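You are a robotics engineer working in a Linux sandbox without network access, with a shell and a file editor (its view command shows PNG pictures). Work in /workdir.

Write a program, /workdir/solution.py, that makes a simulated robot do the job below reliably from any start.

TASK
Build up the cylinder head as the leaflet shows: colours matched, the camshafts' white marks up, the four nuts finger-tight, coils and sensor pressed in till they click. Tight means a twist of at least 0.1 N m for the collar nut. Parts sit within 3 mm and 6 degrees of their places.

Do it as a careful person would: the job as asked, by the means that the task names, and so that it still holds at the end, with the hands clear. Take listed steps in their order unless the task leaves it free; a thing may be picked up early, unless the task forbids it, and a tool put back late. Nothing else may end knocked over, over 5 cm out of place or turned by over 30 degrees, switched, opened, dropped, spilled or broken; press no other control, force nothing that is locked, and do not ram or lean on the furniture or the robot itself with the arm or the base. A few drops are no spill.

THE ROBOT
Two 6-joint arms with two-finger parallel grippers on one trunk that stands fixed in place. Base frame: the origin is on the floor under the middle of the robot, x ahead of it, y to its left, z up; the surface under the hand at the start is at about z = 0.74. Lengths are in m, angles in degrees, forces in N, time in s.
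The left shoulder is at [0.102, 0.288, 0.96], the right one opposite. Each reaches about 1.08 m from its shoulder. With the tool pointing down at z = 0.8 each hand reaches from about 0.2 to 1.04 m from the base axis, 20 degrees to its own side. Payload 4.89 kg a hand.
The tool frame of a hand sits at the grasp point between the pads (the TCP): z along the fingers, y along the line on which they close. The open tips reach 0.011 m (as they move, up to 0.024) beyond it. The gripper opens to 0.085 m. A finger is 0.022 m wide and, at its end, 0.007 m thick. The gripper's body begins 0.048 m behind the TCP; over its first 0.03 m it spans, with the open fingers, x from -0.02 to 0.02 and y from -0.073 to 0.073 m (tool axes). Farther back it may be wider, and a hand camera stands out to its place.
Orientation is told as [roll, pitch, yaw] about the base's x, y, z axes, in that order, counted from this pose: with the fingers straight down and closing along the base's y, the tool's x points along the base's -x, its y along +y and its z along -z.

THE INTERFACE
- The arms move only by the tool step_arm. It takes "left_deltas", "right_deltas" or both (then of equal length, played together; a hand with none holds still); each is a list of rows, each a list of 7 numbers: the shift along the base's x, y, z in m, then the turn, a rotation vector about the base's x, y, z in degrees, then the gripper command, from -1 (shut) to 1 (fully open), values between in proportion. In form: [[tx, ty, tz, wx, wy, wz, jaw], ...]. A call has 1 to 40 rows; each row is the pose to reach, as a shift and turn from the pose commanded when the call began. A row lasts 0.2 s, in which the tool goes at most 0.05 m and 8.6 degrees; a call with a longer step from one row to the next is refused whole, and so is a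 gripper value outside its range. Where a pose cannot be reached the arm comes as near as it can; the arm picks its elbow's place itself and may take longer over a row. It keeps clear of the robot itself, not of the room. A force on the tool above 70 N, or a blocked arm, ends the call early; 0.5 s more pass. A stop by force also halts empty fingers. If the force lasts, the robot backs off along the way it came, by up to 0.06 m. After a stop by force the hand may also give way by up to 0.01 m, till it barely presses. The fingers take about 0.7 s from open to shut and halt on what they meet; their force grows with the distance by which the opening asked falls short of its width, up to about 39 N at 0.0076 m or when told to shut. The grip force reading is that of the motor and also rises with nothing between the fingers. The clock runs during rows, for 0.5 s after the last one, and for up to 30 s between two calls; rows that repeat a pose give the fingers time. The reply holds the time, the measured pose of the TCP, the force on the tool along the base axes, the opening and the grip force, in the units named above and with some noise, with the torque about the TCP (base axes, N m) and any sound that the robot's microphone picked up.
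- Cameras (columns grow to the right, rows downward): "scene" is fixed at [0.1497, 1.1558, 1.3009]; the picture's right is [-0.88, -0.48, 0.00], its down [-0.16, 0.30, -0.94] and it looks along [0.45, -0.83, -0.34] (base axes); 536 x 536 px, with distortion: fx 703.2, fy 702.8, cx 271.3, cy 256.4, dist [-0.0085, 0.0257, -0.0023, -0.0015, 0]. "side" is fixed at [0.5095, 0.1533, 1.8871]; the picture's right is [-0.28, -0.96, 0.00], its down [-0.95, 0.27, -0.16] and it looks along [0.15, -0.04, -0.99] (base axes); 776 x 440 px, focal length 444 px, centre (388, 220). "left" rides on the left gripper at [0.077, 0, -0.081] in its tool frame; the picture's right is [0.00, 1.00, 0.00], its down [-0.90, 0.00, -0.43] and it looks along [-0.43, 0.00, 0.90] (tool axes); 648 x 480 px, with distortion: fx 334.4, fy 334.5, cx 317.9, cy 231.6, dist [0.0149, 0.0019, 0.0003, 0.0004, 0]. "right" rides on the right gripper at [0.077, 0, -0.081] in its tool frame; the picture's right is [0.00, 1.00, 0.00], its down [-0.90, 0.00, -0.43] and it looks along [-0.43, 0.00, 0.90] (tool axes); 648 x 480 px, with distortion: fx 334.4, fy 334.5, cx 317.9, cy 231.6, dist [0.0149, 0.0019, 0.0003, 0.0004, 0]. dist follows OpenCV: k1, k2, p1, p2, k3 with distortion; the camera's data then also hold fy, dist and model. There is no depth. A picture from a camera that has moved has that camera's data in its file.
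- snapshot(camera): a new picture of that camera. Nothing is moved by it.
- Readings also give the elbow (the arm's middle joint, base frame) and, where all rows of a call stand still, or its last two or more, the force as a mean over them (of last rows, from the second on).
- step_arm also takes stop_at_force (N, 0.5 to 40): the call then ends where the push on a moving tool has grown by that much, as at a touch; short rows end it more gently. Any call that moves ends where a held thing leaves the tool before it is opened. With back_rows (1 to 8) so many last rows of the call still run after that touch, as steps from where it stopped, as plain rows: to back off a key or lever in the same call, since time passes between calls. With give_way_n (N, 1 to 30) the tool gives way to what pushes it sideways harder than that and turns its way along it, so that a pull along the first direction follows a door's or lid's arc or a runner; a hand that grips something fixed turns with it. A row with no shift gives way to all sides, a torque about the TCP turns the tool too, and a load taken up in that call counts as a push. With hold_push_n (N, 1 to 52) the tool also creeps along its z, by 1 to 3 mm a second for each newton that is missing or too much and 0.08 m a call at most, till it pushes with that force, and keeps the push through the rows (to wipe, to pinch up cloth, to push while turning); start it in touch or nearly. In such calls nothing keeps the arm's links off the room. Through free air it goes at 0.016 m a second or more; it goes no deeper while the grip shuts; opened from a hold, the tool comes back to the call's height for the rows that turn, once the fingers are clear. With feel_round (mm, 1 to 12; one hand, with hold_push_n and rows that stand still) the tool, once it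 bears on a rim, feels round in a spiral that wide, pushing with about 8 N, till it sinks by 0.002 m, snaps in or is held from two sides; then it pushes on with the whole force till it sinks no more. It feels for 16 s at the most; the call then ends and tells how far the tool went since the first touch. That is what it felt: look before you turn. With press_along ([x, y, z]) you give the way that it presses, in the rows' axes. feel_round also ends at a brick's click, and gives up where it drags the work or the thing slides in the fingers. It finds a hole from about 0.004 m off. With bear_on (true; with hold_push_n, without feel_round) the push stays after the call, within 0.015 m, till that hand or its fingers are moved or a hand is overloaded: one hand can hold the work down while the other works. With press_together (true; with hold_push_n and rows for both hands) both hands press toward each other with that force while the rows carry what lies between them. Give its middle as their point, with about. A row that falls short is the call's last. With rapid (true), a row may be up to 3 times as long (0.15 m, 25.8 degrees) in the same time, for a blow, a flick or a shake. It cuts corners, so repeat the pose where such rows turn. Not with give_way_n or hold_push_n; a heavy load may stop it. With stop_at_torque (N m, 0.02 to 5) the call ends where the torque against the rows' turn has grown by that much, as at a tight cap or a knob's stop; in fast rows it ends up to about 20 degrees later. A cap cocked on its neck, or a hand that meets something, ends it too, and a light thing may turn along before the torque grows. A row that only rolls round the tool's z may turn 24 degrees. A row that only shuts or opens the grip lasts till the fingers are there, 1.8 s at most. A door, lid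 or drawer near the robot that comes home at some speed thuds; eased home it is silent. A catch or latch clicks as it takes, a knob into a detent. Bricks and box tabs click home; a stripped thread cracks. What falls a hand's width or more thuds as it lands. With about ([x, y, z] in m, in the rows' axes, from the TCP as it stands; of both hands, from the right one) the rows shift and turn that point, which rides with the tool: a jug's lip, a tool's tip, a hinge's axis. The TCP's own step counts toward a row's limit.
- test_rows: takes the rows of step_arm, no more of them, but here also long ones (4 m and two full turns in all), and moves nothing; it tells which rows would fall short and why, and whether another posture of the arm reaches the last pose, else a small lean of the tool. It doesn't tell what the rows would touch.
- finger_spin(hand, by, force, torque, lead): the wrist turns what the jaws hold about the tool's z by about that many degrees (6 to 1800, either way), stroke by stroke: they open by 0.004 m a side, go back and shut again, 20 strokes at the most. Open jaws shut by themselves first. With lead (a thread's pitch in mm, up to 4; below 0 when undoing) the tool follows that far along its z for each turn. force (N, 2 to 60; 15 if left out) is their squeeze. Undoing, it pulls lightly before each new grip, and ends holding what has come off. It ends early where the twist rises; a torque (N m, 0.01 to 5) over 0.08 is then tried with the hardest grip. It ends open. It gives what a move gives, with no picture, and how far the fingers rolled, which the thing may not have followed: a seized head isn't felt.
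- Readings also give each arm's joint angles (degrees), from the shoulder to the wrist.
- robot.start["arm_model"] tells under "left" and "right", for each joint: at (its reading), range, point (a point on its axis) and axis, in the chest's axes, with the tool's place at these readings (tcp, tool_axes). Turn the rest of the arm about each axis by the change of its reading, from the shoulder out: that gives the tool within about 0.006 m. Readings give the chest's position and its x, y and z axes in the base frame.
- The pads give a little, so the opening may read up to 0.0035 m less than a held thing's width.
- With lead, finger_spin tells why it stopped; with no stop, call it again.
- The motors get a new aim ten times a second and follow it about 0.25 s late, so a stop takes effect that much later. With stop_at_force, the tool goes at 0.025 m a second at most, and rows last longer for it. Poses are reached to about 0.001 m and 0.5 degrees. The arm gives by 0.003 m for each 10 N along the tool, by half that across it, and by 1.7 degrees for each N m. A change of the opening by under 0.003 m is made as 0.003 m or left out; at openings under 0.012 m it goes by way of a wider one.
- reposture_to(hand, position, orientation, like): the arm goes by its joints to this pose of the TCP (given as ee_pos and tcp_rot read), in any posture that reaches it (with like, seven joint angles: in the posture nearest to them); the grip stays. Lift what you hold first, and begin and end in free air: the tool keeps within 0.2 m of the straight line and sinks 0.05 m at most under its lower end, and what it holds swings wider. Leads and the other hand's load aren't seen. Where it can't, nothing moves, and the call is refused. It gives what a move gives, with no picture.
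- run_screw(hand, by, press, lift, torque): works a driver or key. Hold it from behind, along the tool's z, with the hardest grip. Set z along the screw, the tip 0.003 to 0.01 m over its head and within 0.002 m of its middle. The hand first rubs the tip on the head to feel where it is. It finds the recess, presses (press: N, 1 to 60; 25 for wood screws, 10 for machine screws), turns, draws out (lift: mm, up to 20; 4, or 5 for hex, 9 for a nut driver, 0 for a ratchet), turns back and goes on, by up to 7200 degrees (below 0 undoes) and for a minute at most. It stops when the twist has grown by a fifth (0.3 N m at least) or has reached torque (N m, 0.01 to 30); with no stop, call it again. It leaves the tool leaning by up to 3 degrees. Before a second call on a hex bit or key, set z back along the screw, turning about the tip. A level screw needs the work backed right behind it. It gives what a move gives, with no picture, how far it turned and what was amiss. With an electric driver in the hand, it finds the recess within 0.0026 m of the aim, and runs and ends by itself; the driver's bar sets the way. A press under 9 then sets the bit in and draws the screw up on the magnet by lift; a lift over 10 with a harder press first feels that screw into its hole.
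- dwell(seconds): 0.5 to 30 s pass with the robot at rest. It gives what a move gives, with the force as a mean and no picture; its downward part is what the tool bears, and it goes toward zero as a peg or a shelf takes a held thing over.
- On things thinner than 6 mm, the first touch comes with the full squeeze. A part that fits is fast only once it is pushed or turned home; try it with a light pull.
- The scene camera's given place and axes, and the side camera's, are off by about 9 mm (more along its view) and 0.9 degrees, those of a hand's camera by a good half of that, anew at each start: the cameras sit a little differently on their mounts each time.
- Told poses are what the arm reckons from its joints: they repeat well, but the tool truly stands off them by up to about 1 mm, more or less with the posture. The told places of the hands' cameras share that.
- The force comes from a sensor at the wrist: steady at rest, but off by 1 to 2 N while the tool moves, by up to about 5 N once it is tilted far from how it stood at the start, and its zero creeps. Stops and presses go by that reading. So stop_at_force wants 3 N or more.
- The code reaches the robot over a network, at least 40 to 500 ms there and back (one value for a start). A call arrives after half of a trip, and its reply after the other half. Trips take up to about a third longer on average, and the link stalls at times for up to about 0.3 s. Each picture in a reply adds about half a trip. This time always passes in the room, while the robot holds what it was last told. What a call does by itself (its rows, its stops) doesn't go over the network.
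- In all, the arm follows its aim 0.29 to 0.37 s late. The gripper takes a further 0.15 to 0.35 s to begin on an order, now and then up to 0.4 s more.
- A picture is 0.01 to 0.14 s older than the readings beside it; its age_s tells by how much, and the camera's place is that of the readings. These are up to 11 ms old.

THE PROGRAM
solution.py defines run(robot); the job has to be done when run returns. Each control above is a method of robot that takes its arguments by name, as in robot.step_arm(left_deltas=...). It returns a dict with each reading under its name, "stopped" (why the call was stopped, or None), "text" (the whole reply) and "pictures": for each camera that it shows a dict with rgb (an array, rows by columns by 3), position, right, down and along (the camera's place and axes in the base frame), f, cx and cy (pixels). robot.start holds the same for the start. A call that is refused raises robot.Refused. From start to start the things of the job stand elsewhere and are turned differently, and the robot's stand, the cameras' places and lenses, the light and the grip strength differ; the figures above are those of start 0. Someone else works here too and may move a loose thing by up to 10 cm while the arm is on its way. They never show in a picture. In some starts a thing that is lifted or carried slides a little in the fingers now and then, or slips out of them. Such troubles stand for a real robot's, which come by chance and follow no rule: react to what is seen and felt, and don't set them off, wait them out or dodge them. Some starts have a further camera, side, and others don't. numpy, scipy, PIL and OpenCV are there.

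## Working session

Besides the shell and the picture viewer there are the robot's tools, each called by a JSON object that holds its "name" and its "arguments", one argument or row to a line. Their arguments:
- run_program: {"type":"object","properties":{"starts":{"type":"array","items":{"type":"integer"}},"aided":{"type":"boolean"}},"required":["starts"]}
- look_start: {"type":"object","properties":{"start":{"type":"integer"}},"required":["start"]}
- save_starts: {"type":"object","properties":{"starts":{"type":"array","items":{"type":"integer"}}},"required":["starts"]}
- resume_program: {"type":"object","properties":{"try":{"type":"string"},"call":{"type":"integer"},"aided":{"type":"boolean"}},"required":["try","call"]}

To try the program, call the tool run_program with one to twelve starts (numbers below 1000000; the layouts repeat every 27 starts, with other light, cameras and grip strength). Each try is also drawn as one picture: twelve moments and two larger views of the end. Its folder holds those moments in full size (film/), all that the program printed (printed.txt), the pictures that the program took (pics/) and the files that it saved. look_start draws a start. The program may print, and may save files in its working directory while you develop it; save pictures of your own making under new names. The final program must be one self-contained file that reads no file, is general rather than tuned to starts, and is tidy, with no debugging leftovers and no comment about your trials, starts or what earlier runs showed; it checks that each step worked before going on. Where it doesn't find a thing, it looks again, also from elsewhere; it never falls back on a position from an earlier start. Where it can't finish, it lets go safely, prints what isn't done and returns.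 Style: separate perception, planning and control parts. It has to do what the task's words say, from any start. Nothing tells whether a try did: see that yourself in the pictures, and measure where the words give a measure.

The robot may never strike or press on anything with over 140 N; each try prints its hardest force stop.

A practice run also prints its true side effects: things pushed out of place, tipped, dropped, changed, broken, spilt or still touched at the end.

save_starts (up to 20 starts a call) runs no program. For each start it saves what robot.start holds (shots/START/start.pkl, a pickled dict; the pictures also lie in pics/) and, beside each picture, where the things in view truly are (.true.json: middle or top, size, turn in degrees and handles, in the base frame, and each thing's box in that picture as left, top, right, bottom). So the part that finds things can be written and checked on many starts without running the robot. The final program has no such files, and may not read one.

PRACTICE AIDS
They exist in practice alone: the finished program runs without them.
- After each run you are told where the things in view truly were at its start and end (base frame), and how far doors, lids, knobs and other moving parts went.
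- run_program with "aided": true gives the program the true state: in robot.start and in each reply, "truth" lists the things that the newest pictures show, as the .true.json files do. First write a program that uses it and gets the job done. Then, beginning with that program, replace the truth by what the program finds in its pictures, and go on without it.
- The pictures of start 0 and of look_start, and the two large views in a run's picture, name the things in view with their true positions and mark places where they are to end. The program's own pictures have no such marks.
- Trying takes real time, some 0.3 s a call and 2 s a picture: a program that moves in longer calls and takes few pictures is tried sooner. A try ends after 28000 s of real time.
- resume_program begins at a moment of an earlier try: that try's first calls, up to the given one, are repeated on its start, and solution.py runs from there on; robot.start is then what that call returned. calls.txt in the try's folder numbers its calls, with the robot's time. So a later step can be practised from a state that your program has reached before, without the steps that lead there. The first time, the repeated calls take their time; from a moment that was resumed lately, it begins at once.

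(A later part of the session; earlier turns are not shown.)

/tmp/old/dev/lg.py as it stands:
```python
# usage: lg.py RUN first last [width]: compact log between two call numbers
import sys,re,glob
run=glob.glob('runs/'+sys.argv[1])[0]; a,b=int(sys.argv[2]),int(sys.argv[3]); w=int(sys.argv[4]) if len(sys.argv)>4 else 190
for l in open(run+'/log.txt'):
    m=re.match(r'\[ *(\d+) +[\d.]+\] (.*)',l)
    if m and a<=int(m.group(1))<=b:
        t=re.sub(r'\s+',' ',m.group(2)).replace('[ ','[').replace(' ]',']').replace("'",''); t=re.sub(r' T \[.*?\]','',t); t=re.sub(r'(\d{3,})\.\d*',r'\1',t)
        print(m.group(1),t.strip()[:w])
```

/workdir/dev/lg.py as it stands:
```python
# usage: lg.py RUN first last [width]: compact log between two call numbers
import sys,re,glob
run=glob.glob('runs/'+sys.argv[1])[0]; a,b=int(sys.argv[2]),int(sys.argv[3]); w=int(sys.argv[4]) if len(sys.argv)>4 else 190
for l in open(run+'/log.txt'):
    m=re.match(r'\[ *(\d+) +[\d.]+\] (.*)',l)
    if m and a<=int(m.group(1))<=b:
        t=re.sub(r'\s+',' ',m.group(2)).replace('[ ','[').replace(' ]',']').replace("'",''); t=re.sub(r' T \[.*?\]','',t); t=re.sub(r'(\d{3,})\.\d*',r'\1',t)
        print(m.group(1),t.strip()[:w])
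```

{"name": "run_program", "arguments": {
  "starts": [161,189,190,191,192,193,194,195,196,197,198,200]
}}

```text
start 161: the program ran to its end; ended at 2569 s after 669 calls; force stops 0; side effects: th coil0 on the floor; picture: runs/024_start161/film.png
truly, at the start (base frame, m): red-dot tappet middle [0.503, 0.147, 0.752], turned -74.0 degrees; red-dot tappet middle [0.646, 0.148, 0.752], turned -150.0 degrees; red-dot tappet middle [0.489, 0.203, 0.752], turned 82.0 degrees; red-dot tappet middle [0.488, 0.004, 0.752], turned -44.0 degrees; red-band camshaft middle [0.746, 0.24, 0.771], turned -94.0 degrees; blue-dot tappet middle [0.573, 0.265, 0.752], turned 75.0 degrees; blue-dot tappet middle [0.804, 0.056, 0.752], turned -129.0 degrees; blue-dot tappet middle [0.515, 0.335, 0.752], turned -72.0 degrees; blue-dot tappet middle [0.613, 0.348, 0.752], turned 50.0 degrees; blue-band camshaft middle [0.818, 0.235, 0.771], turned -94.0 degrees; bearing bridge middle [0.803, -0.132, 0.75], turned 177.0 degrees; bearing bridge middle [0.554, -0.008, 0.75], turned -16.0 degrees; collar nut middle [0.849, 0.001, 0.747], turned -18.0 degrees; collar nut middle [0.789, -0.444, 0.747], turned 178.0 degrees; collar nut middle [0.854, -0.421, 0.747], turned 33.0 degrees; collar nut middle [0.501, -0.273, 0.747], turned -36.0 degrees
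truly, at the end (base frame, m): red-dot tappet middle [0.629, 0.003, 0.803], turned -114.0 degrees; red-dot tappet middle [0.629, 0.037, 0.803], turned 125.0 degrees; red-dot tappet middle [0.629, -0.053, 0.803], turned 38.0 degrees; red-dot tappet middle [0.629, -0.087, 0.803], turned -112.0 degrees; red-band camshaft middle [0.629, -0.034, 0.829], turned -90.0 degrees; blue-dot tappet middle [0.701, -0.087, 0.803], turned -14.0 degrees; blue-dot tappet middle [0.701, 0.037, 0.803], turned 173.0 degrees; blue-dot tappet middle [0.701, -0.053, 0.803], turned -151.0 degrees; blue-dot tappet middle [0.701, 0.003, 0.803], turned -27.0 degrees; blue-band camshaft middle [0.701, -0.033, 0.829], turned -90.0 degrees; bearing bridge middle [0.665, 0.065, 0.839], turned 90.0 degrees; bearing bridge middle [0.666, -0.115, 0.839], turned 90.0 degrees; collar nut middle [0.725, 0.065, 0.856], turned -25.0 degrees; collar nut middle [0.725, -0.115, 0.856], turned -147.0 degrees; collar nut middle [0.605, -0.115, 0.856], turned 27.0 degrees; collar nut middle [0.605, 0.065, 0.856], turned -3.0 degrees
Stopped: the coil 2 could not be fitted: a coil can't be found.
Not done: coil 2

start 189: the program ran to its end; ended at 2238 s after 604 calls; force stops 0; side effects: none; picture: runs/024_start189/film.png
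truly, at the start (base frame, m): red-dot tappet middle [0.651, 0.185, 0.752], turned 75.0 degrees; red-dot tappet middle [0.661, 0.016, 0.752], turned 11.0 degrees; red-dot tappet middle [0.622, 0.405, 0.752], turned 56.0 degrees; red-dot tappet middle [0.704, 0.218, 0.752], turned -57.0 degrees; red-band camshaft middle [0.783, 0.305, 0.771], turned -89.0 degrees; blue-dot tappet middle [0.681, 0.331, 0.752], turned 171.0 degrees; blue-dot tappet middle [0.593, 0.116, 0.752], turned -51.0 degrees; blue-dot tappet middle [0.635, -0.077, 0.752], turned -2.0 degrees; blue-dot tappet middle [0.626, 0.353, 0.752], turned -116.0 degrees; blue-band camshaft middle [0.855, 0.306, 0.771], turned -89.0 degrees; bearing bridge middle [0.79, -0.2, 0.75], turned -98.0 degrees; bearing bridge middle [1.009, -0.29, 0.75], turned 139.0 degrees; collar nut middle [0.636, -0.193, 0.747], turned -139.0 degrees; collar nut middle [0.925, 0.041, 0.747], turned -25.0 degrees; collar nut middle [0.932, -0.07, 0.747], turned -103.0 degrees; collar nut middle [0.87, -0.365, 0.747], turned -38.0 degrees
truly, at the end (base frame, m): red-dot tappet middle [0.729, -0.037, 0.803], turned -4.0 degrees; red-dot tappet middle [0.729, 0.087, 0.803], turned -73.0 degrees; red-dot tappet middle [0.729, -0.003, 0.803], turned -53.0 degrees; red-dot tappet middle [0.729, 0.053, 0.803], turned -106.0 degrees; red-band camshaft middle [0.729, 0.017, 0.829], turned -90.0 degrees; blue-dot tappet middle [0.801, 0.053, 0.803], turned 70.0 degrees; blue-dot tappet middle [0.801, -0.037, 0.803], turned -119.0 degrees; blue-dot tappet middle [0.801, 0.087, 0.803], turned -63.0 degrees; blue-dot tappet middle [0.801, -0.003, 0.803], turned 173.0 degrees; blue-band camshaft middle [0.801, 0.017, 0.829], turned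 -90.0 degrees; bearing bridge middle [0.765, 0.116, 0.839], turned -90.0 degrees; bearing bridge middle [0.765, -0.065, 0.839], turned 90.0 degrees; collar nut middle [0.825, -0.065, 0.856], turned -144.0 degrees; collar nut middle [0.825, 0.115, 0.856], turned -54.0 degrees; collar nut middle [0.705, 0.115, 0.856], turned -130.0 degrees; collar nut middle [0.705, -0.065, 0.856], turned -63.0 degrees
The cylinder head is built up.

start 190: the program ran to its end; ended at 2088 s after 564 calls; force stops 0; side effects: none; picture: runs/024_start190/film.png
truly, at the start (base frame, m): red-dot tappet middle [0.542, 0.276, 0.752], turned -25.0 degrees; red-dot tappet middle [0.61, 0.11, 0.752], turned -70.0 degrees; red-dot tappet middle [0.584, 0.052, 0.752], turned -17.0 degrees; red-dot tappet middle [0.536, -0.08, 0.752], turned -82.0 degrees; red-band camshaft middle [0.857, 0.05, 0.759], turned -83.0 degrees; blue-dot tappet middle [0.649, 0.198, 0.752], turned 85.0 degrees; blue-dot tappet middle [0.547, 0.175, 0.752], turned 150.0 degrees; blue-dot tappet middle [0.585, -0.014, 0.752], turned -172.0 degrees; blue-dot tappet middle [0.521, 0.022, 0.752], turned -6.0 degrees; blue-band camshaft middle [0.789, 0.338, 0.764], turned 3.0 degrees; bearing bridge middle [0.795, -0.195, 0.75], turned 125.0 degrees; bearing bridge middle [0.59, -0.277, 0.75], turned -5.0 degrees; collar nut middle [0.665, -0.137, 0.747], turned 38.0 degrees; collar nut middle [0.642, -0.372, 0.747], turned 47.0 degrees; collar nut middle [0.881, -0.095, 0.747], turned 162.0 degrees; collar nut middle [0.686, -0.178, 0.747], turned -119.0 degrees
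truly, at the end (base frame, m): red-dot tappet middle [0.679, -0.003, 0.803], turned -84.0 degrees; red-dot tappet middle [0.679, -0.037, 0.803], turned -130.0 degrees; red-dot tappet middle [0.679, 0.087, 0.803], turned -78.0 degrees; red-dot tappet middle [0.679, 0.053, 0.803], turned -104.0 degrees; red-band camshaft middle [0.679, 0.017, 0.829], turned -90.0 degrees; blue-dot tappet middle [0.751, -0.037, 0.803], turned 1.0 degrees; blue-dot tappet middle [0.751, -0.003, 0.803], turned 108.0 degrees; blue-dot tappet middle [0.751, 0.087, 0.803], turned 116.0 degrees; blue-dot tappet middle [0.751, 0.053, 0.803], turned -33.0 degrees; blue-band camshaft middle [0.751, 0.017, 0.829], turned -90.0 degrees; bearing bridge middle [0.716, 0.115, 0.839], turned 90.0 degrees; bearing bridge middle [0.715, -0.064, 0.839], turned 90.0 degrees; collar nut middle [0.775, 0.115, 0.856], turned 123.0 degrees; collar nut middle [0.655, -0.065, 0.856], turned 43.0 degrees; collar nut middle [0.655, 0.115, 0.856], turned 134.0 degrees; collar nut middle [0.775, -0.065, 0.856], turned 171.0 degrees
The cylinder head is built up.

start 191: the program ran to its end; ended at 1918 s after 598 calls; force stops 0; side effects: none; picture: runs/024_start191/film.png
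truly, at the start (base frame, m): red-dot tappet middle [0.591, 0.15, 0.752], turned -64.0 degrees; red-dot tappet middle [0.605, 0.372, 0.752], turned 95.0 degrees; red-dot tappet middle [0.581, 0.063, 0.752], turned -126.0 degrees; red-dot tappet middle [0.598, 0.286, 0.752], turned 43.0 degrees; red-band camshaft middle [0.809, 0.263, 0.771], turned -89.0 degrees; blue-dot tappet middle [0.688, 0.268, 0.752], turned -22.0 degrees; blue-dot tappet middle [1.057, 0.239, 0.752], turned 59.0 degrees; blue-dot tappet middle [0.651, 0.041, 0.752], turned 5.0 degrees; blue-dot tappet middle [0.701, 0.129, 0.752], turned 38.0 degrees; blue-band camshaft middle [0.881, 0.263, 0.771], turned -89.0 degrees; bearing bridge middle [0.929, -0.185, 0.75], turned 165.0 degrees; bearing bridge middle [0.613, -0.091, 0.75], turned 128.0 degrees; collar nut middle [0.775, -0.24, 0.747], turned -31.0 degrees; collar nut middle [0.842, -0.237, 0.747], turned -179.0 degrees; collar nut middle [0.742, -0.429, 0.747], turned -39.0 degrees; collar nut middle [0.686, -0.479, 0.747], turned 129.0 degrees
truly, at the end (base frame, m): red-dot tappet middle [0.729, -0.087, 0.803], turned -143.0 degrees; red-dot tappet middle [0.729, -0.053, 0.803], turned 30.0 degrees; red-dot tappet middle [0.729, 0.037, 0.803], turned 171.0 degrees; red-dot tappet middle [0.729, 0.003, 0.803], turned -25.0 degrees; red-band camshaft middle [0.729, -0.033, 0.829], turned -90.0 degrees; blue-dot tappet middle [0.801, 0.003, 0.803], turned -76.0 degrees; blue-dot tappet middle [0.801, -0.053, 0.803], turned -63.0 degrees; blue-dot tappet middle [0.801, 0.037, 0.803], turned -76.0 degrees; blue-dot tappet middle [0.801, -0.087, 0.803], turned 67.0 degrees; blue-band camshaft middle [0.801, -0.033, 0.829], turned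 -90.0 degrees; bearing bridge middle [0.766, -0.115, 0.839], turned 90.0 degrees; bearing bridge middle [0.765, 0.064, 0.839], turned 90.0 degrees; collar nut middle [0.825, 0.065, 0.856], turned -10.0 degrees; collar nut middle [0.705, 0.065, 0.856], turned -168.0 degrees; collar nut middle [0.825, -0.115, 0.856], turned -24.0 degrees; collar nut middle [0.705, -0.115, 0.856], turned 148.0 degrees
The cylinder head is built up.

start 192: the program ran to its end; ended at 1917 s after 577 calls; force stops 0; side effects: none; picture: runs/024_start192/film.png
truly, at the start (base frame, m): red-dot tappet middle [0.639, 0.031, 0.752], turned -12.0 degrees; red-dot tappet middle [0.639, -0.167, 0.752], turned 157.0 degrees; red-dot tappet middle [0.65, 0.213, 0.752], turned 119.0 degrees; red-dot tappet middle [0.643, 0.09, 0.752], turned 91.0 degrees; red-band camshaft middle [0.79, 0.134, 0.771], turned -102.0 degrees; blue-dot tappet middle [0.683, 0.16, 0.752], turned -89.0 degrees; blue-dot tappet middle [0.962, 0.182, 0.752], turned -160.0 degrees; blue-dot tappet middle [0.594, 0.082, 0.752], turned -22.0 degrees; blue-dot tappet middle [0.58, -0.081, 0.752], turned 50.0 degrees; blue-band camshaft middle [0.86, 0.119, 0.771], turned -102.0 degrees; bearing bridge middle [0.938, -0.138, 0.75], turned 176.0 degrees; bearing bridge middle [0.849, -0.289, 0.75], turned 90.0 degrees; collar nut middle [0.65, -0.115, 0.747], turned 100.0 degrees; collar nut middle [0.65, -0.498, 0.747], turned -64.0 degrees; collar nut middle [0.589, -0.483, 0.747], turned -38.0 degrees; collar nut middle [0.671, -0.3, 0.747], turned 122.0 degrees
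truly, at the end (base frame, m): red-dot tappet middle [0.729, -0.187, 0.803], turned 55.0 degrees; red-dot tappet middle [0.729, -0.063, 0.803], turned -123.0 degrees; red-dot tappet middle [0.729, -0.153, 0.803], turned 76.0 degrees; red-dot tappet middle [0.729, -0.097, 0.803], turned 121.0 degrees; red-band camshaft middle [0.729, -0.132, 0.829], turned -90.0 degrees; blue-dot tappet middle [0.801, -0.097, 0.803], turned -64.0 degrees; blue-dot tappet middle [0.801, -0.153, 0.803], turned 140.0 degrees; blue-dot tappet middle [0.801, -0.187, 0.803], turned -130.0 degrees; blue-dot tappet middle [0.801, -0.063, 0.803], turned 112.0 degrees; blue-band camshaft middle [0.801, -0.133, 0.829], turned -90.0 degrees; bearing bridge middle [0.766, -0.035, 0.839], turned 90.0 degrees; bearing bridge middle [0.766, -0.216, 0.839], turned 90.0 degrees; collar nut middle [0.825, -0.035, 0.856], turned 95.0 degrees; collar nut middle [0.825, -0.215, 0.856], turned -24.0 degrees; collar nut middle [0.705, -0.215, 0.856], turned -62.0 degrees; collar nut middle [0.705, -0.035, 0.856], turned 117.0 degrees
The cylinder head is built up.

start 193: the program ran to its end; ended at 1773 s after 518 calls; force stops 0; side effects: none; picture: runs/024_start193/film.png
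truly, at the start (base frame, m): red-dot tappet middle [0.76, 0.087, 0.752], turned -107.0 degrees; red-dot tappet middle [0.662, 0.041, 0.752], turned -46.0 degrees; red-dot tappet middle [0.796, -0.237, 0.752], turned 75.0 degrees; red-dot tappet middle [0.922, -0.017, 0.752], turned 170.0 degrees; red-band camshaft middle [0.851, 0.18, 0.771], turned -96.0 degrees; blue-dot tappet middle [0.75, 0.183, 0.752], turned -132.0 degrees; blue-dot tappet middle [1.032, 0.171, 0.752], turned 66.0 degrees; blue-dot tappet middle [0.658, 0.22, 0.752], turned 25.0 degrees; blue-dot tappet middle [0.651, 0.147, 0.752], turned -104.0 degrees; blue-band camshaft middle [0.923, 0.172, 0.771], turned -96.0 degrees; bearing bridge middle [0.902, -0.235, 0.75], turned 172.0 degrees; bearing bridge middle [1.018, -0.219, 0.75], turned 151.0 degrees; collar nut middle [0.634, -0.174, 0.747], turned -14.0 degrees; collar nut middle [0.627, -0.063, 0.747], turned -93.0 degrees; collar nut middle [0.777, -0.46, 0.747], turned 29.0 degrees; collar nut middle [0.719, -0.492, 0.747], turned -115.0 degrees
truly, at the end (base frame, m): red-dot tappet middle [0.779, -0.137, 0.803], turned -68.0 degrees; red-dot tappet middle [0.779, -0.047, 0.803], turned -8.0 degrees; red-dot tappet middle [0.779, -0.013, 0.803], turned 121.0 degrees; red-dot tappet middle [0.779, -0.103, 0.803], turned -121.0 degrees; red-band camshaft middle [0.779, -0.083, 0.829], turned -90.0 degrees; blue-dot tappet middle [0.851, -0.013, 0.803], turned 141.0 degrees; blue-dot tappet middle [0.851, -0.103, 0.803], turned 90.0 degrees; blue-dot tappet middle [0.851, -0.047, 0.803], turned 38.0 degrees; blue-dot tappet middle [0.851, -0.137, 0.803], turned -46.0 degrees; blue-band camshaft middle [0.851, -0.084, 0.829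], turned -90.0 degrees; bearing bridge middle [0.815, 0.015, 0.839], turned 90.0 degrees; bearing bridge middle [0.815, -0.166, 0.839], turned 90.0 degrees; collar nut middle [0.755, 0.015, 0.856], turned -19.0 degrees; collar nut middle [0.875, 0.015, 0.856], turned 124.0 degrees; collar nut middle [0.875, -0.165, 0.856], turned 95.0 degrees; collar nut middle [0.755, -0.165, 0.856], turned -95.0 degrees
The cylinder head is built up.

start 194: the program ran to its end; ended at 1781 s after 506 calls; force stops 0; side effects: none; picture: runs/024_start194/film.png
truly, at the start (base frame, m): red-dot tappet middle [0.531, 0.283, 0.752], turned -36.0 degrees; red-dot tappet middle [0.545, 0.072, 0.752], turned 105.0 degrees; red-dot tappet middle [0.535, 0.134, 0.752], turned 128.0 degrees; red-dot tappet middle [0.894, 0.047, 0.752], turned 60.0 degrees; red-band camshaft middle [0.747, 0.232, 0.771], turned -95.0 degrees; blue-dot tappet middle [0.964, 0.143, 0.752], turned 55.0 degrees; blue-dot tappet middle [0.515, 0.01, 0.752], turned -111.0 degrees; blue-dot tappet middle [0.588, 0.27, 0.752], turned 179.0 degrees; blue-dot tappet middle [0.618, 0.139, 0.752], turned 61.0 degrees; blue-band camshaft middle [0.818, 0.225, 0.771], turned -95.0 degrees; bearing bridge middle [0.665, -0.43, 0.75], turned 88.0 degrees; bearing bridge middle [0.575, -0.085, 0.75], turned 136.0 degrees; collar nut middle [0.567, -0.173, 0.747], turned -107.0 degrees; collar nut middle [0.615, -0.309, 0.747], turned 158.0 degrees; collar nut middle [0.768, -0.215, 0.747], turned 72.0 degrees; collar nut middle [0.97, -0.368, 0.747], turned 33.0 degrees
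truly, at the end (base frame, m): red-dot tappet middle [0.679, -0.053, 0.803], turned -23.0 degrees; red-dot tappet middle [0.679, -0.087, 0.803], turned 169.0 degrees; red-dot tappet middle [0.679, 0.003, 0.803], turned -169.0 degrees; red-dot tappet middle [0.679, 0.037, 0.803], turned -12.0 degrees; red-band camshaft middle [0.679, -0.033, 0.829], turned -90.0 degrees; blue-dot tappet middle [0.751, 0.003, 0.803], turned 8.0 degrees; blue-dot tappet middle [0.751, -0.087, 0.803], turned -46.0 degrees; blue-dot tappet middle [0.751, -0.053, 0.803], turned -166.0 degrees; blue-dot tappet middle [0.751, 0.037, 0.803], turned 92.0 degrees; blue-band camshaft middle [0.751, -0.033, 0.829], turned -90.0 degrees; bearing bridge middle [0.714, -0.116, 0.839], turned 90.0 degrees; bearing bridge middle [0.715, 0.065, 0.839], turned 90.0 degrees; collar nut middle [0.655, 0.065, 0.856], turned -109.0 degrees; collar nut middle [0.775, -0.115, 0.856], turned 154.0 degrees; collar nut middle [0.775, 0.065, 0.856], turned 81.0 degrees; collar nut middle [0.655, -0.115, 0.856], turned 27.0 degrees
The cylinder head is built up.

start 195: the program ran to its end; ended at 1750 s after 483 calls; force stops 0; side effects: none; picture: runs/024_start195/film.png
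truly, at the start (base frame, m): red-dot tappet middle [0.584, 0.158, 0.752], turned 138.0 degrees; red-dot tappet middle [0.575, 0.084, 0.752], turned -138.0 degrees; red-dot tappet middle [0.503, 0.187, 0.752], turned -126.0 degrees; red-dot tappet middle [0.868, -0.01, 0.752], turned 93.0 degrees; red-band camshaft middle [0.82, 0.238, 0.771], turned -91.0 degrees; blue-dot tappet middle [0.682, 0.159, 0.752], turned 23.0 degrees; blue-dot tappet middle [0.579, -0.011, 0.752], turned -150.0 degrees; blue-dot tappet middle [0.657, 0.29, 0.752], turned 37.0 degrees; blue-dot tappet middle [0.577, 0.271, 0.752], turned 21.0 degrees; blue-band camshaft middle [0.892, 0.236, 0.771], turned -91.0 degrees; bearing bridge middle [0.635, -0.2, 0.75], turned -103.0 degrees; bearing bridge middle [0.883, -0.152, 0.75], turned -23.0 degrees; collar nut middle [0.581, -0.442, 0.747], turned -88.0 degrees; collar nut middle [0.723, -0.255, 0.747], turned 172.0 degrees; collar nut middle [0.573, -0.13, 0.747], turned -88.0 degrees; collar nut middle [0.608, -0.09, 0.747], turned -35.0 degrees
truly, at the end (base frame, m): red-dot tappet middle [0.679, 0.003, 0.803], turned 161.0 degrees; red-dot tappet middle [0.679, -0.087, 0.803], turned -81.0 degrees; red-dot tappet middle [0.679, -0.053, 0.803], turned -115.0 degrees; red-dot tappet middle [0.679, 0.037, 0.803], turned 160.0 degrees; red-band camshaft middle [0.679, -0.033, 0.829], turned -90.0 degrees; blue-dot tappet middle [0.751, -0.087, 0.803], turned 87.0 degrees; blue-dot tappet middle [0.751, 0.037, 0.803], turned -84.0 degrees; blue-dot tappet middle [0.751, 0.003, 0.803], turned -27.0 degrees; blue-dot tappet middle [0.751, -0.053, 0.803], turned 38.0 degrees; blue-band camshaft middle [0.751, -0.033, 0.829],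 turned -90.0 degrees; bearing bridge middle [0.715, 0.065, 0.839], turned -90.0 degrees; bearing bridge middle [0.715, -0.115, 0.839], turned -90.0 degrees; collar nut middle [0.655, -0.115, 0.856], turned -91.0 degrees; collar nut middle [0.775, -0.115, 0.856], turned 156.0 degrees; collar nut middle [0.655, 0.065, 0.856], turned -78.0 degrees; collar nut middle [0.775, 0.065, 0.856], turned -22.0 degrees
The cylinder head is built up.

start 196: the program ran to its end; ended at 1572 s after 492 calls; force stops 0; side effects: none; picture: runs/024_start196/film.png
truly, at the start (base frame, m): red-dot tappet middle [0.59, 0.007, 0.752], turned -151.0 degrees; red-dot tappet middle [0.592, 0.105, 0.752], turned 127.0 degrees; red-dot tappet middle [0.975, 0.016, 0.752], turned 129.0 degrees; red-dot tappet middle [0.613, 0.29, 0.752], turned -55.0 degrees; red-band camshaft middle [0.78, 0.179, 0.771], turned -77.0 degrees; blue-dot tappet middle [0.666, 0.077, 0.752], turned 112.0 degrees; blue-dot tappet middle [0.62, 0.232, 0.752], turned 126.0 degrees; blue-dot tappet middle [0.921, -0.02, 0.752], turned 28.0 degrees; blue-dot tappet middle [0.647, 0.157, 0.752], turned -79.0 degrees; blue-band camshaft middle [0.851, 0.195, 0.771], turned -77.0 degrees; bearing bridge middle [0.641, -0.401, 0.75], turned 158.0 degrees; bearing bridge middle [0.922, -0.142, 0.75], turned -81.0 degrees; collar nut middle [0.602, -0.058, 0.747], turned -38.0 degrees; collar nut middle [0.826, -0.494, 0.747], turned 123.0 degrees; collar nut middle [1.036, -0.433, 0.747], turned -73.0 degrees; collar nut middle [0.804, -0.278, 0.747], turned -29.0 degrees
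truly, at the end (base frame, m): red-dot tappet middle [0.729, -0.013, 0.803], turned -85.0 degrees; red-dot tappet middle [0.729, -0.137, 0.803], turned -178.0 degrees; red-dot tappet middle [0.729, -0.103, 0.803], turned 171.0 degrees; red-dot tappet middle [0.729, -0.047, 0.803], turned -43.0 degrees; red-band camshaft middle [0.729, -0.083, 0.829], turned -90.0 degrees; blue-dot tappet middle [0.801, -0.137, 0.803], turned -150.0 degrees; blue-dot tappet middle [0.801, -0.103, 0.803], turned 141.0 degrees; blue-dot tappet middle [0.801, -0.013, 0.803], turned 86.0 degrees; blue-dot tappet middle [0.801, -0.047, 0.803], turned -60.0 degrees; blue-band camshaft middle [0.801, -0.083, 0.829], turned -90.0 degrees; bearing bridge middle [0.766, -0.165, 0.839], turned 90.0 degrees; bearing bridge middle [0.765, 0.015, 0.839], turned -90.0 degrees; collar nut middle [0.825, 0.015, 0.856], turned -59.0 degrees; collar nut middle [0.825, -0.165, 0.856], turned 155.0 degrees; collar nut middle [0.705, -0.165, 0.856], turned -78.0 degrees; collar nut middle [0.705, 0.015, 0.856], turned -19.0 degrees
The cylinder head is built up.

start 197: the program ran to its end; ended at 1844 s after 487 calls; force stops 0; side effects: none; picture: runs/024_start197/film.png
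truly, at the start (base frame, m): red-dot tappet middle [0.67, 0.284, 0.752], turned 86.0 degrees; red-dot tappet middle [0.573, -0.092, 0.752], turned 176.0 degrees; red-dot tappet middle [0.594, 0.036, 0.752], turned -135.0 degrees; red-dot tappet middle [0.594, 0.253, 0.752], turned 70.0 degrees; red-band camshaft middle [0.779, 0.242, 0.771], turned -91.0 degrees; blue-dot tappet middle [0.659, 0.111, 0.752], turned -69.0 degrees; blue-dot tappet middle [0.949, 0.107, 0.752], turned 131.0 degrees; blue-dot tappet middle [0.701, 0.216, 0.752], turned -130.0 degrees; blue-dot tappet middle [0.626, -0.043, 0.752], turned -51.0 degrees; blue-band camshaft middle [0.942, 0.272, 0.759], turned 88.0 degrees; bearing bridge middle [0.648, -0.152, 0.75], turned -19.0 degrees; bearing bridge middle [0.945, -0.117, 0.75], turned 117.0 degrees; collar nut middle [0.923, 0.029, 0.747], turned 179.0 degrees; collar nut middle [0.761, -0.28, 0.747], turned -163.0 degrees; collar nut middle [0.613, -0.278, 0.747], turned -126.0 degrees; collar nut middle [0.584, -0.212, 0.747], turned -33.0 degrees
truly, at the end (base frame, m): red-dot tappet middle [0.729, 0.003, 0.803], turned 28.0 degrees; red-dot tappet middle [0.729, -0.087, 0.803], turned 116.0 degrees; red-dot tappet middle [0.729, 0.037, 0.803], turned 163.0 degrees; red-dot tappet middle [0.729, -0.053, 0.803], turned 6.0 degrees; red-band camshaft middle [0.729, -0.034, 0.829], turned -90.0 degrees; blue-dot tappet middle [0.801, -0.087, 0.803], turned -158.0 degrees; blue-dot tappet middle [0.801, 0.003, 0.803], turned 78.0 degrees; blue-dot tappet middle [0.801, -0.053, 0.803], turned 175.0 degrees; blue-dot tappet middle [0.801, 0.037, 0.803], turned -106.0 degrees; blue-band camshaft middle [0.801, -0.033, 0.829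], turned -90.0 degrees; bearing bridge middle [0.765, 0.064, 0.839], turned 90.0 degrees; bearing bridge middle [0.766, -0.115, 0.839], turned 90.0 degrees; collar nut middle [0.825, 0.065, 0.856], turned 95.0 degrees; collar nut middle [0.705, 0.065, 0.856], turned -139.0 degrees; collar nut middle [0.705, -0.115, 0.856], turned -139.0 degrees; collar nut middle [0.825, -0.115, 0.856], turned -25.0 degrees
The cylinder head is built up.

start 198: the program ran to its end; ended at 1680 s after 498 calls; force stops 0; side effects: none; picture: runs/024_start198/film.png
truly, at the start (base frame, m): red-dot tappet middle [0.587, 0.41, 0.752], turned 161.0 degrees; red-dot tappet middle [0.604, 0.05, 0.752], turned 9.0 degrees; red-dot tappet middle [0.664, 0.314, 0.752], turned -147.0 degrees; red-dot tappet middle [0.529, 0.155, 0.752], turned 53.0 degrees; red-band camshaft middle [0.913, 0.269, 0.759], turned -92.0 degrees; blue-dot tappet middle [0.526, 0.026, 0.752], turned 130.0 degrees; blue-dot tappet middle [0.586, 0.177, 0.752], turned -160.0 degrees; blue-dot tappet middle [0.671, 0.366, 0.752], turned 134.0 degrees; blue-dot tappet middle [0.899, -0.069, 0.752], turned -156.0 degrees; blue-band camshaft middle [0.825, 0.273, 0.771], turned -92.0 degrees; bearing bridge middle [0.873, -0.185, 0.75], turned 90.0 degrees; bearing bridge middle [0.846, 0.038, 0.75], turned -170.0 degrees; collar nut middle [0.714, -0.221, 0.747], turned 125.0 degrees; collar nut middle [0.719, -0.366, 0.747], turned 98.0 degrees; collar nut middle [0.655, -0.411, 0.747], turned 60.0 degrees; collar nut middle [0.768, -0.164, 0.747], turned 113.0 degrees
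truly, at the end (base frame, m): red-dot tappet middle [0.679, -0.003, 0.803], turned 91.0 degrees; red-dot tappet middle [0.679, 0.087, 0.803], turned 54.0 degrees; red-dot tappet middle [0.679, 0.053, 0.803], turned 158.0 degrees; red-dot tappet middle [0.679, -0.037, 0.803], turned 100.0 degrees; red-band camshaft middle [0.679, 0.017, 0.829], turned -90.0 degrees; blue-dot tappet middle [0.751, 0.087, 0.803], turned -167.0 degrees; blue-dot tappet middle [0.751, -0.037, 0.803], turned -124.0 degrees; blue-dot tappet middle [0.751, -0.003, 0.803], turned 58.0 degrees; blue-dot tappet middle [0.751, 0.053, 0.803], turned -114.0 degrees; blue-band camshaft middle [0.751, 0.017, 0.829], turned -90.0 degrees; bearing bridge middle [0.716, -0.065, 0.839], turned 90.0 degrees; bearing bridge middle [0.715, 0.115, 0.839], turned -90.0 degrees; collar nut middle [0.655, 0.115, 0.856], turned 131.0 degrees; collar nut middle [0.775, -0.065, 0.856], turned -54.0 degrees; collar nut middle [0.655, -0.065, 0.856], turned 102.0 degrees; collar nut middle [0.775, 0.115, 0.856], turned 109.0 degrees
The cylinder head is built up.

start 200: the program ran to its end; ended at 1721 s after 522 calls; force stops 0; side effects: none; picture: runs/024_start200/film.png
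truly, at the start (base frame, m): red-dot tappet middle [0.618, 0.139, 0.752], turned -130.0 degrees; red-dot tappet middle [0.617, 0.083, 0.752], turned 83.0 degrees; red-dot tappet middle [0.638, 0.407, 0.752], turned 70.0 degrees; red-dot tappet middle [0.9, 0.022, 0.752], turned 83.0 degrees; red-band camshaft middle [0.778, 0.316, 0.771], turned -97.0 degrees; blue-dot tappet middle [0.619, 0.295, 0.752], turned 87.0 degrees; blue-dot tappet middle [0.623, 0.208, 0.752], turned -116.0 degrees; blue-dot tappet middle [0.605, 0.342, 0.752], turned 103.0 degrees; blue-dot tappet middle [0.838, -0.014, 0.752], turned 179.0 degrees; blue-band camshaft middle [0.85, 0.307, 0.771], turned -97.0 degrees; bearing bridge middle [0.763, -0.158, 0.75], turned -92.0 degrees; bearing bridge middle [0.839, -0.231, 0.75], turned -86.0 degrees; collar nut middle [0.539, -0.316, 0.747], turned -34.0 degrees; collar nut middle [0.594, -0.339, 0.747], turned 149.0 degrees; collar nut middle [0.542, 0.032, 0.747], turned -28.0 degrees; collar nut middle [0.536, -0.02, 0.747], turned -114.0 degrees
truly, at the end (base frame, m): red-dot tappet middle [0.679, 0.087, 0.803], turned -27.0 degrees; red-dot tappet middle [0.679, -0.003, 0.803], turned 149.0 degrees; red-dot tappet middle [0.679, 0.053, 0.803], turned 1.0 degrees; red-dot tappet middle [0.679, -0.037, 0.803], turned 12.0 degrees; red-band camshaft middle [0.679, 0.018, 0.829], turned -90.0 degrees; blue-dot tappet middle [0.751, 0.053, 0.803], turned 49.0 degrees; blue-dot tappet middle [0.751, -0.037, 0.803], turned -67.0 degrees; blue-dot tappet middle [0.751, -0.003, 0.803], turned 36.0 degrees; blue-dot tappet middle [0.751, 0.087, 0.803], turned -115.0 degrees; blue-band camshaft middle [0.751, 0.017, 0.829], turned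 -90.0 degrees; bearing bridge middle [0.716, 0.115, 0.839], turned -90.0 degrees; bearing bridge middle [0.715, -0.065, 0.839], turned -90.0 degrees; collar nut middle [0.775, -0.065, 0.856], turned -24.0 degrees; collar nut middle [0.655, -0.065, 0.856], turned 163.0 degrees; collar nut middle [0.775, 0.115, 0.856], turned -25.0 degrees; collar nut middle [0.655, 0.115, 0.856], turned -137.0 degrees
The cylinder head is built up.
```

```bash
cd /workdir; python3 dev/sum.py 024 | grep -v "^$" | cut -c1-260; n=$(grep -n "STATE before coil 2" runs/024_start161/log.txt | head -1 | sed -E 's/.*call ([0-9]+).*/\1/'); python3 dev/lg.py 024_start161 $n $((n+22)) 190
```

```text
===== 024_start161 layout 26
 #nut 2: <325> FOUND nut [501 -272 746] [-0.01 -0. 1.] 0.87 stage 0
 #sensor: <393> SLIP <405> FOUND sensor [551 -243 752] [1. -0.01 -0.] 0.78 stage 0
 #coil 2: <475> SLIP <476>  w 0.0 28 heard: thud <477>  w 84 0.0 heard: thud <540> TROUBLE a can't be found <596> TROUBLE a can't be found <668> TROUBLE a can't be found <668> TROUBLE the 2 could not be fitted: a can't be found <> if not globals().get('_DROPS'
===== 024_start189 layout 0
 #blue tappet 2: <79> FOUND blue tappet [623 63 752] [0.01 0. 1.] 0.88 stage 0
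 #blue tappet 3: <105> SLIP <117> FOUND blue tappet [683 310 751] [0.01 -0.01 1.] 0.82 stage 0
 #red tappet 4: <211> SLIP <223> FOUND red tappet [656 343 752] [0.02 -0.01 1.] 0.85 stage 0
 #red camshaft: <274> SLIP <286> FOUND red camshaft [729 291 758] [0.38 0.92 0.08] 0.64 stage 0 <297> MISSED True 0.0344 0.0184 <310> FOUND red camshaft [729 291 758] [0.34 0.94 0.08] 0.64 stage 0 <331> FOUND red camshaft [729 291 758] [0.49 0.87 0.08] 0.6 sta
 #nut 2: <450> spun 1800 twist 2191
 #nut 4: <480> SLIP <493> FOUND nut [775 -164 747] [0.04 -0.01 1.] 0.92 stage 0 <503> SLID [-0.29 0.04 2.43 -0.03 -0.22 -0.02]
 #coil 2: <604> real time 1837 cpu 204
===== 024_start190 layout 1
 #red tappet 2: <169> FOUND red tappet [584 16 751] [-0.01 -0.02 1.] 0.8 stage 0
 #nut 2: <359> FELT ROUND [-0.6 -0.79 7.85] [0.7 1.7 0.6] True
 #blue camshaft: <564> real time 1725 cpu 144
===== 024_start191 layout 2
 #blue tappet 4: <128> SLIP <143> FOUND blue tappet [878 21 751] [0.02 -0.01 1.] 0.76 stage 0
 #sensor: <422> SLIP <457> FOUND sensor [1051 60 752] [0.97 -0.23 0.01] 0.67 stage 1
 #coil 2: <598> real time 1563 cpu 127
===== 024_start192 layout 3
 #blue tappet 2: <69> SLIP <81> FOUND blue tappet [614 -2.42 751] [0. 0. 1.] 0.86 stage 0 <98> FOUND blue tappet [586 -95 751] [0. 0.01 1.] 0.78 stage 0
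 #red tappet 4: <213> SLIP <225> FOUND red tappet [644 -54 751] [0.01 0.01 1.] 0.8 stage 0
 #nut 1: <362> FOUND nut [649 -114 746] [-0.02 0. 1.] 0.89 stage 0
 #coil 1: <477> SLIP <489> FOUND coil [673 -395 753] [1. -0. 0.05] 0.67 stage 0 <502> SLID [0.01 -0.02 2.44 -0.29 0.46 0.01]
 #coil 2: <577> real time 1574 cpu 133
===== 024_start193 layout 4
 #blue tappet 2: <83> FOUND blue tappet [701 154 752] [0.01 0. 1.] 0.86 stage 0
 #bridge 2: <332> FELT ROUND [-0.54 -0.77 0.7] [-1.9 0.6 3.4] True
 #coil 2: <518> real time 1511 cpu 117
===== 024_start194 layout 5
 #red tappet 3: <162> SLIP <174> FOUND red tappet [614 7.29 751] [0.02 -0.02 1.] 0.83 stage 0
 #bridge 2: <282> FELT ROUND [-0.48 -1.52 -0.85] [0.1 0.2 0.3] True
 #coil 1: <428> SLIP <440> FOUND coil [875 -200 753] [1. 0. 0.06] 0.69 stage 0
 #coil 2: <482> SLID [0.37 0.17 1.93 -0.23 0.62 0.08] <484> SLID [0.06 -0.12 -0.48 0.19 -1.31 -0.06] <506> real time 1495 cpu 101
===== 024_start195 layout 6
 #coil 2: <483> real time 1457 cpu 85
===== 024_start196 layout 7
 #coil 2: <492> real time 1368 cpu 90
===== 024_start197 layout 8
 #nut 1: <296> SLID [0.36 0.07 -0.97 0.03 -4.23 0.06] <299> FELT ROUND [0.39 0.14 9.07] [1.2 0.1 1.4] True
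 #coil 2: <487> real time 1512 cpu 86
===== 024_start198 layout 9
 #blue tappet 2: <74> FOUND red tappet [583 142 750] [0.04 -0. 1.] 0.73 stage 0
 #coil 2: <498> real time 1436 cpu 96
===== 024_start200 layout 11
 #blue tappet 2: <71> FELT ROUND [0.03 -0.85 0.46] [-1. 0.9 0.4] True
 #nut 2: <329> FELT ROUND [0.21 0.19 7.98] [-0.8 -0.2 0.8] True
 #nut 4: <365> FOUND nut [594 -339 747] [-0.01 0.01 1.] 0.87 stage 0
 #coil 2: <522> real time 1461 cpu 109
463 . l 5 [665 20.4 933] [0.2 -0.1 -30.] F [-0.8 -0.5 -0.6] w 0.0 39.8
463 #### STATE before coil 2 call 463 real 1458
464 . l 21 [328 688 1179] [-0.2 0. 45.] F [-0.8 -0.8 -0.3] w 0.0 39.1
465 . r 36 [666 -400 857] [-8.3 11.7 98.8] F [-0.4 -0.5 0.6] w 85.3 0.1
466 . look right 117
467 . r 8 [735 -419 850] [27.5 -4.7 98.6] F [-0.5 0.5 -0.2] w 85.3 0.0
468 . look right 118
468 track coil 2 0.71 255 [0.23 0.18 -0.63 -0.56 -0.11 -0.05]
468 inspected coil [684 -431 753] [1. 0. 0.05]
468 == coil 2 right cost 2.7 final False lean 21 15 to [1. 0. 0.06]
469 . r 1 [735 -418 850] [27.5 -4.6 98.6] F [-0.6 0.3 -0.6] w 46.5 0.0
470 . r 6 [700 -458 814] [15.3 14.4 105] F [-0.2 0.4 0.7] w 46.5 0.1
471 . look right 119
471 track coil 1 0.71 129 [0.02 0.09 -0.16 -0.39 -0.08 -0.01]
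471 track coil 3 0.71 383 [0. -0.05 0.05 0.09 0.02 -0.01]
471 last look [0.04 0.02 -0.37]
472 . r 8 {stop_at_force: 5} [695 -459 772] [15.5 14.9 105] F [0.1 -0.3 0.5] w 46.5 0.1
473 . r 1 [695 -459 772] [15.5 14.9 105] F [0.1 0. 0.8] w 29.5 48.8
474 . r 5 {stop_at_force: 30} [695 -459 784] [15.5 14.9 105] F [0.5 0. -0.9] w 29.5 48.6
475 . r 29 [638 -450 814] [15.3 14.9 105] F [0.4 0. 0.8] w 0.0 28.7 stopped in row 6 (right hand): the held thing left the tool; the commanded pose is now the measured one
475 TROUBLE the right arm did not get to its pose (stopped in row 6 (right hand): the held thing left the tool; the commanded pose is now the measured one)
475 DROPPED coil [627 -421 795]
476 . r 5 [637 -450 864] [15.5 14.9 105] F [-0.1 -0.2 0.3] w 0.0 28.7 heard: thud
477 . r 1 [637 -450 864] [15.5 14.9 105] F [0.3 0.1 0.4] w 84.8 0.0 heard: thud
478 . r 6 [599 -401 966] [-8.2 11.7 99.1] F [0.3 -0.3 0.2] w 84.8 0.1
479 . look right 120
480 . r 8 [666 -462 960] [3.6 -13.5 119] F [-0.4 1. -0.1] w 84.8 0.1
481 . look right 121
482 . r 8 [699 -366 945] [27.7 -2.2 139] F [-0.3 -0.8 0.6] w 84.8 0.0
483 . look right 122
483 CANDIDATE coil [679 -360 782] [-1. 0. -0.] 0.17
484 . r 10 [640 -246 1066] [8.8 41.1 103] F [0.7 -1.1 1.3] w 84.8 0.1
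485 . look right 123
```

```bash
cd /workdir; ls; wc -l src/*.py; cat final.sh; ls runs | tail -15
```

```text
__pycache__
build.sh
dev
final.sh
pics
runs
shots
solution.py
src
start0
summ.py
   116 src/10_geometry.py
   133 src/15_solids.py
    91 src/17_outlines.py
    73 src/20_things.py
   150 src/22_parts.py
    36 src/24_seats.py
   179 src/30_vision.py
    41 src/32_tints.py
    82 src/34_head.py
   251 src/36_finding.py
   116 src/37_fallen.py
   184 src/38_scene.py
    60 src/50_kinematics.py
   166 src/52_collision.py
    76 src/53_carrying.py
    39 src/54_views.py
   398 src/56_grasps.py
   149 src/60_arm.py
   213 src/70_lookout.py
   398 src/80_job.py
  2951 total
#!/bin/bash
# builds the final, self-contained solution.py
cd /workdir; cat src/*.py | grep -v '#dev$' | python3 -c "
import sys,re
s=sys.stdin.read().rstrip()+'\n'
open('solution.py','w').write(s)
import ast; ast.parse(s); assert 'log(' not in s.replace('np.log(','') and '_tb' not in s
"
wc -l solution.py
023_start177
023_start178
023_start179
024_start161
024_start189
024_start190
024_start191
024_start192
024_start193
024_start194
024_start195
024_start196
024_start197
024_start198
024_start200
```

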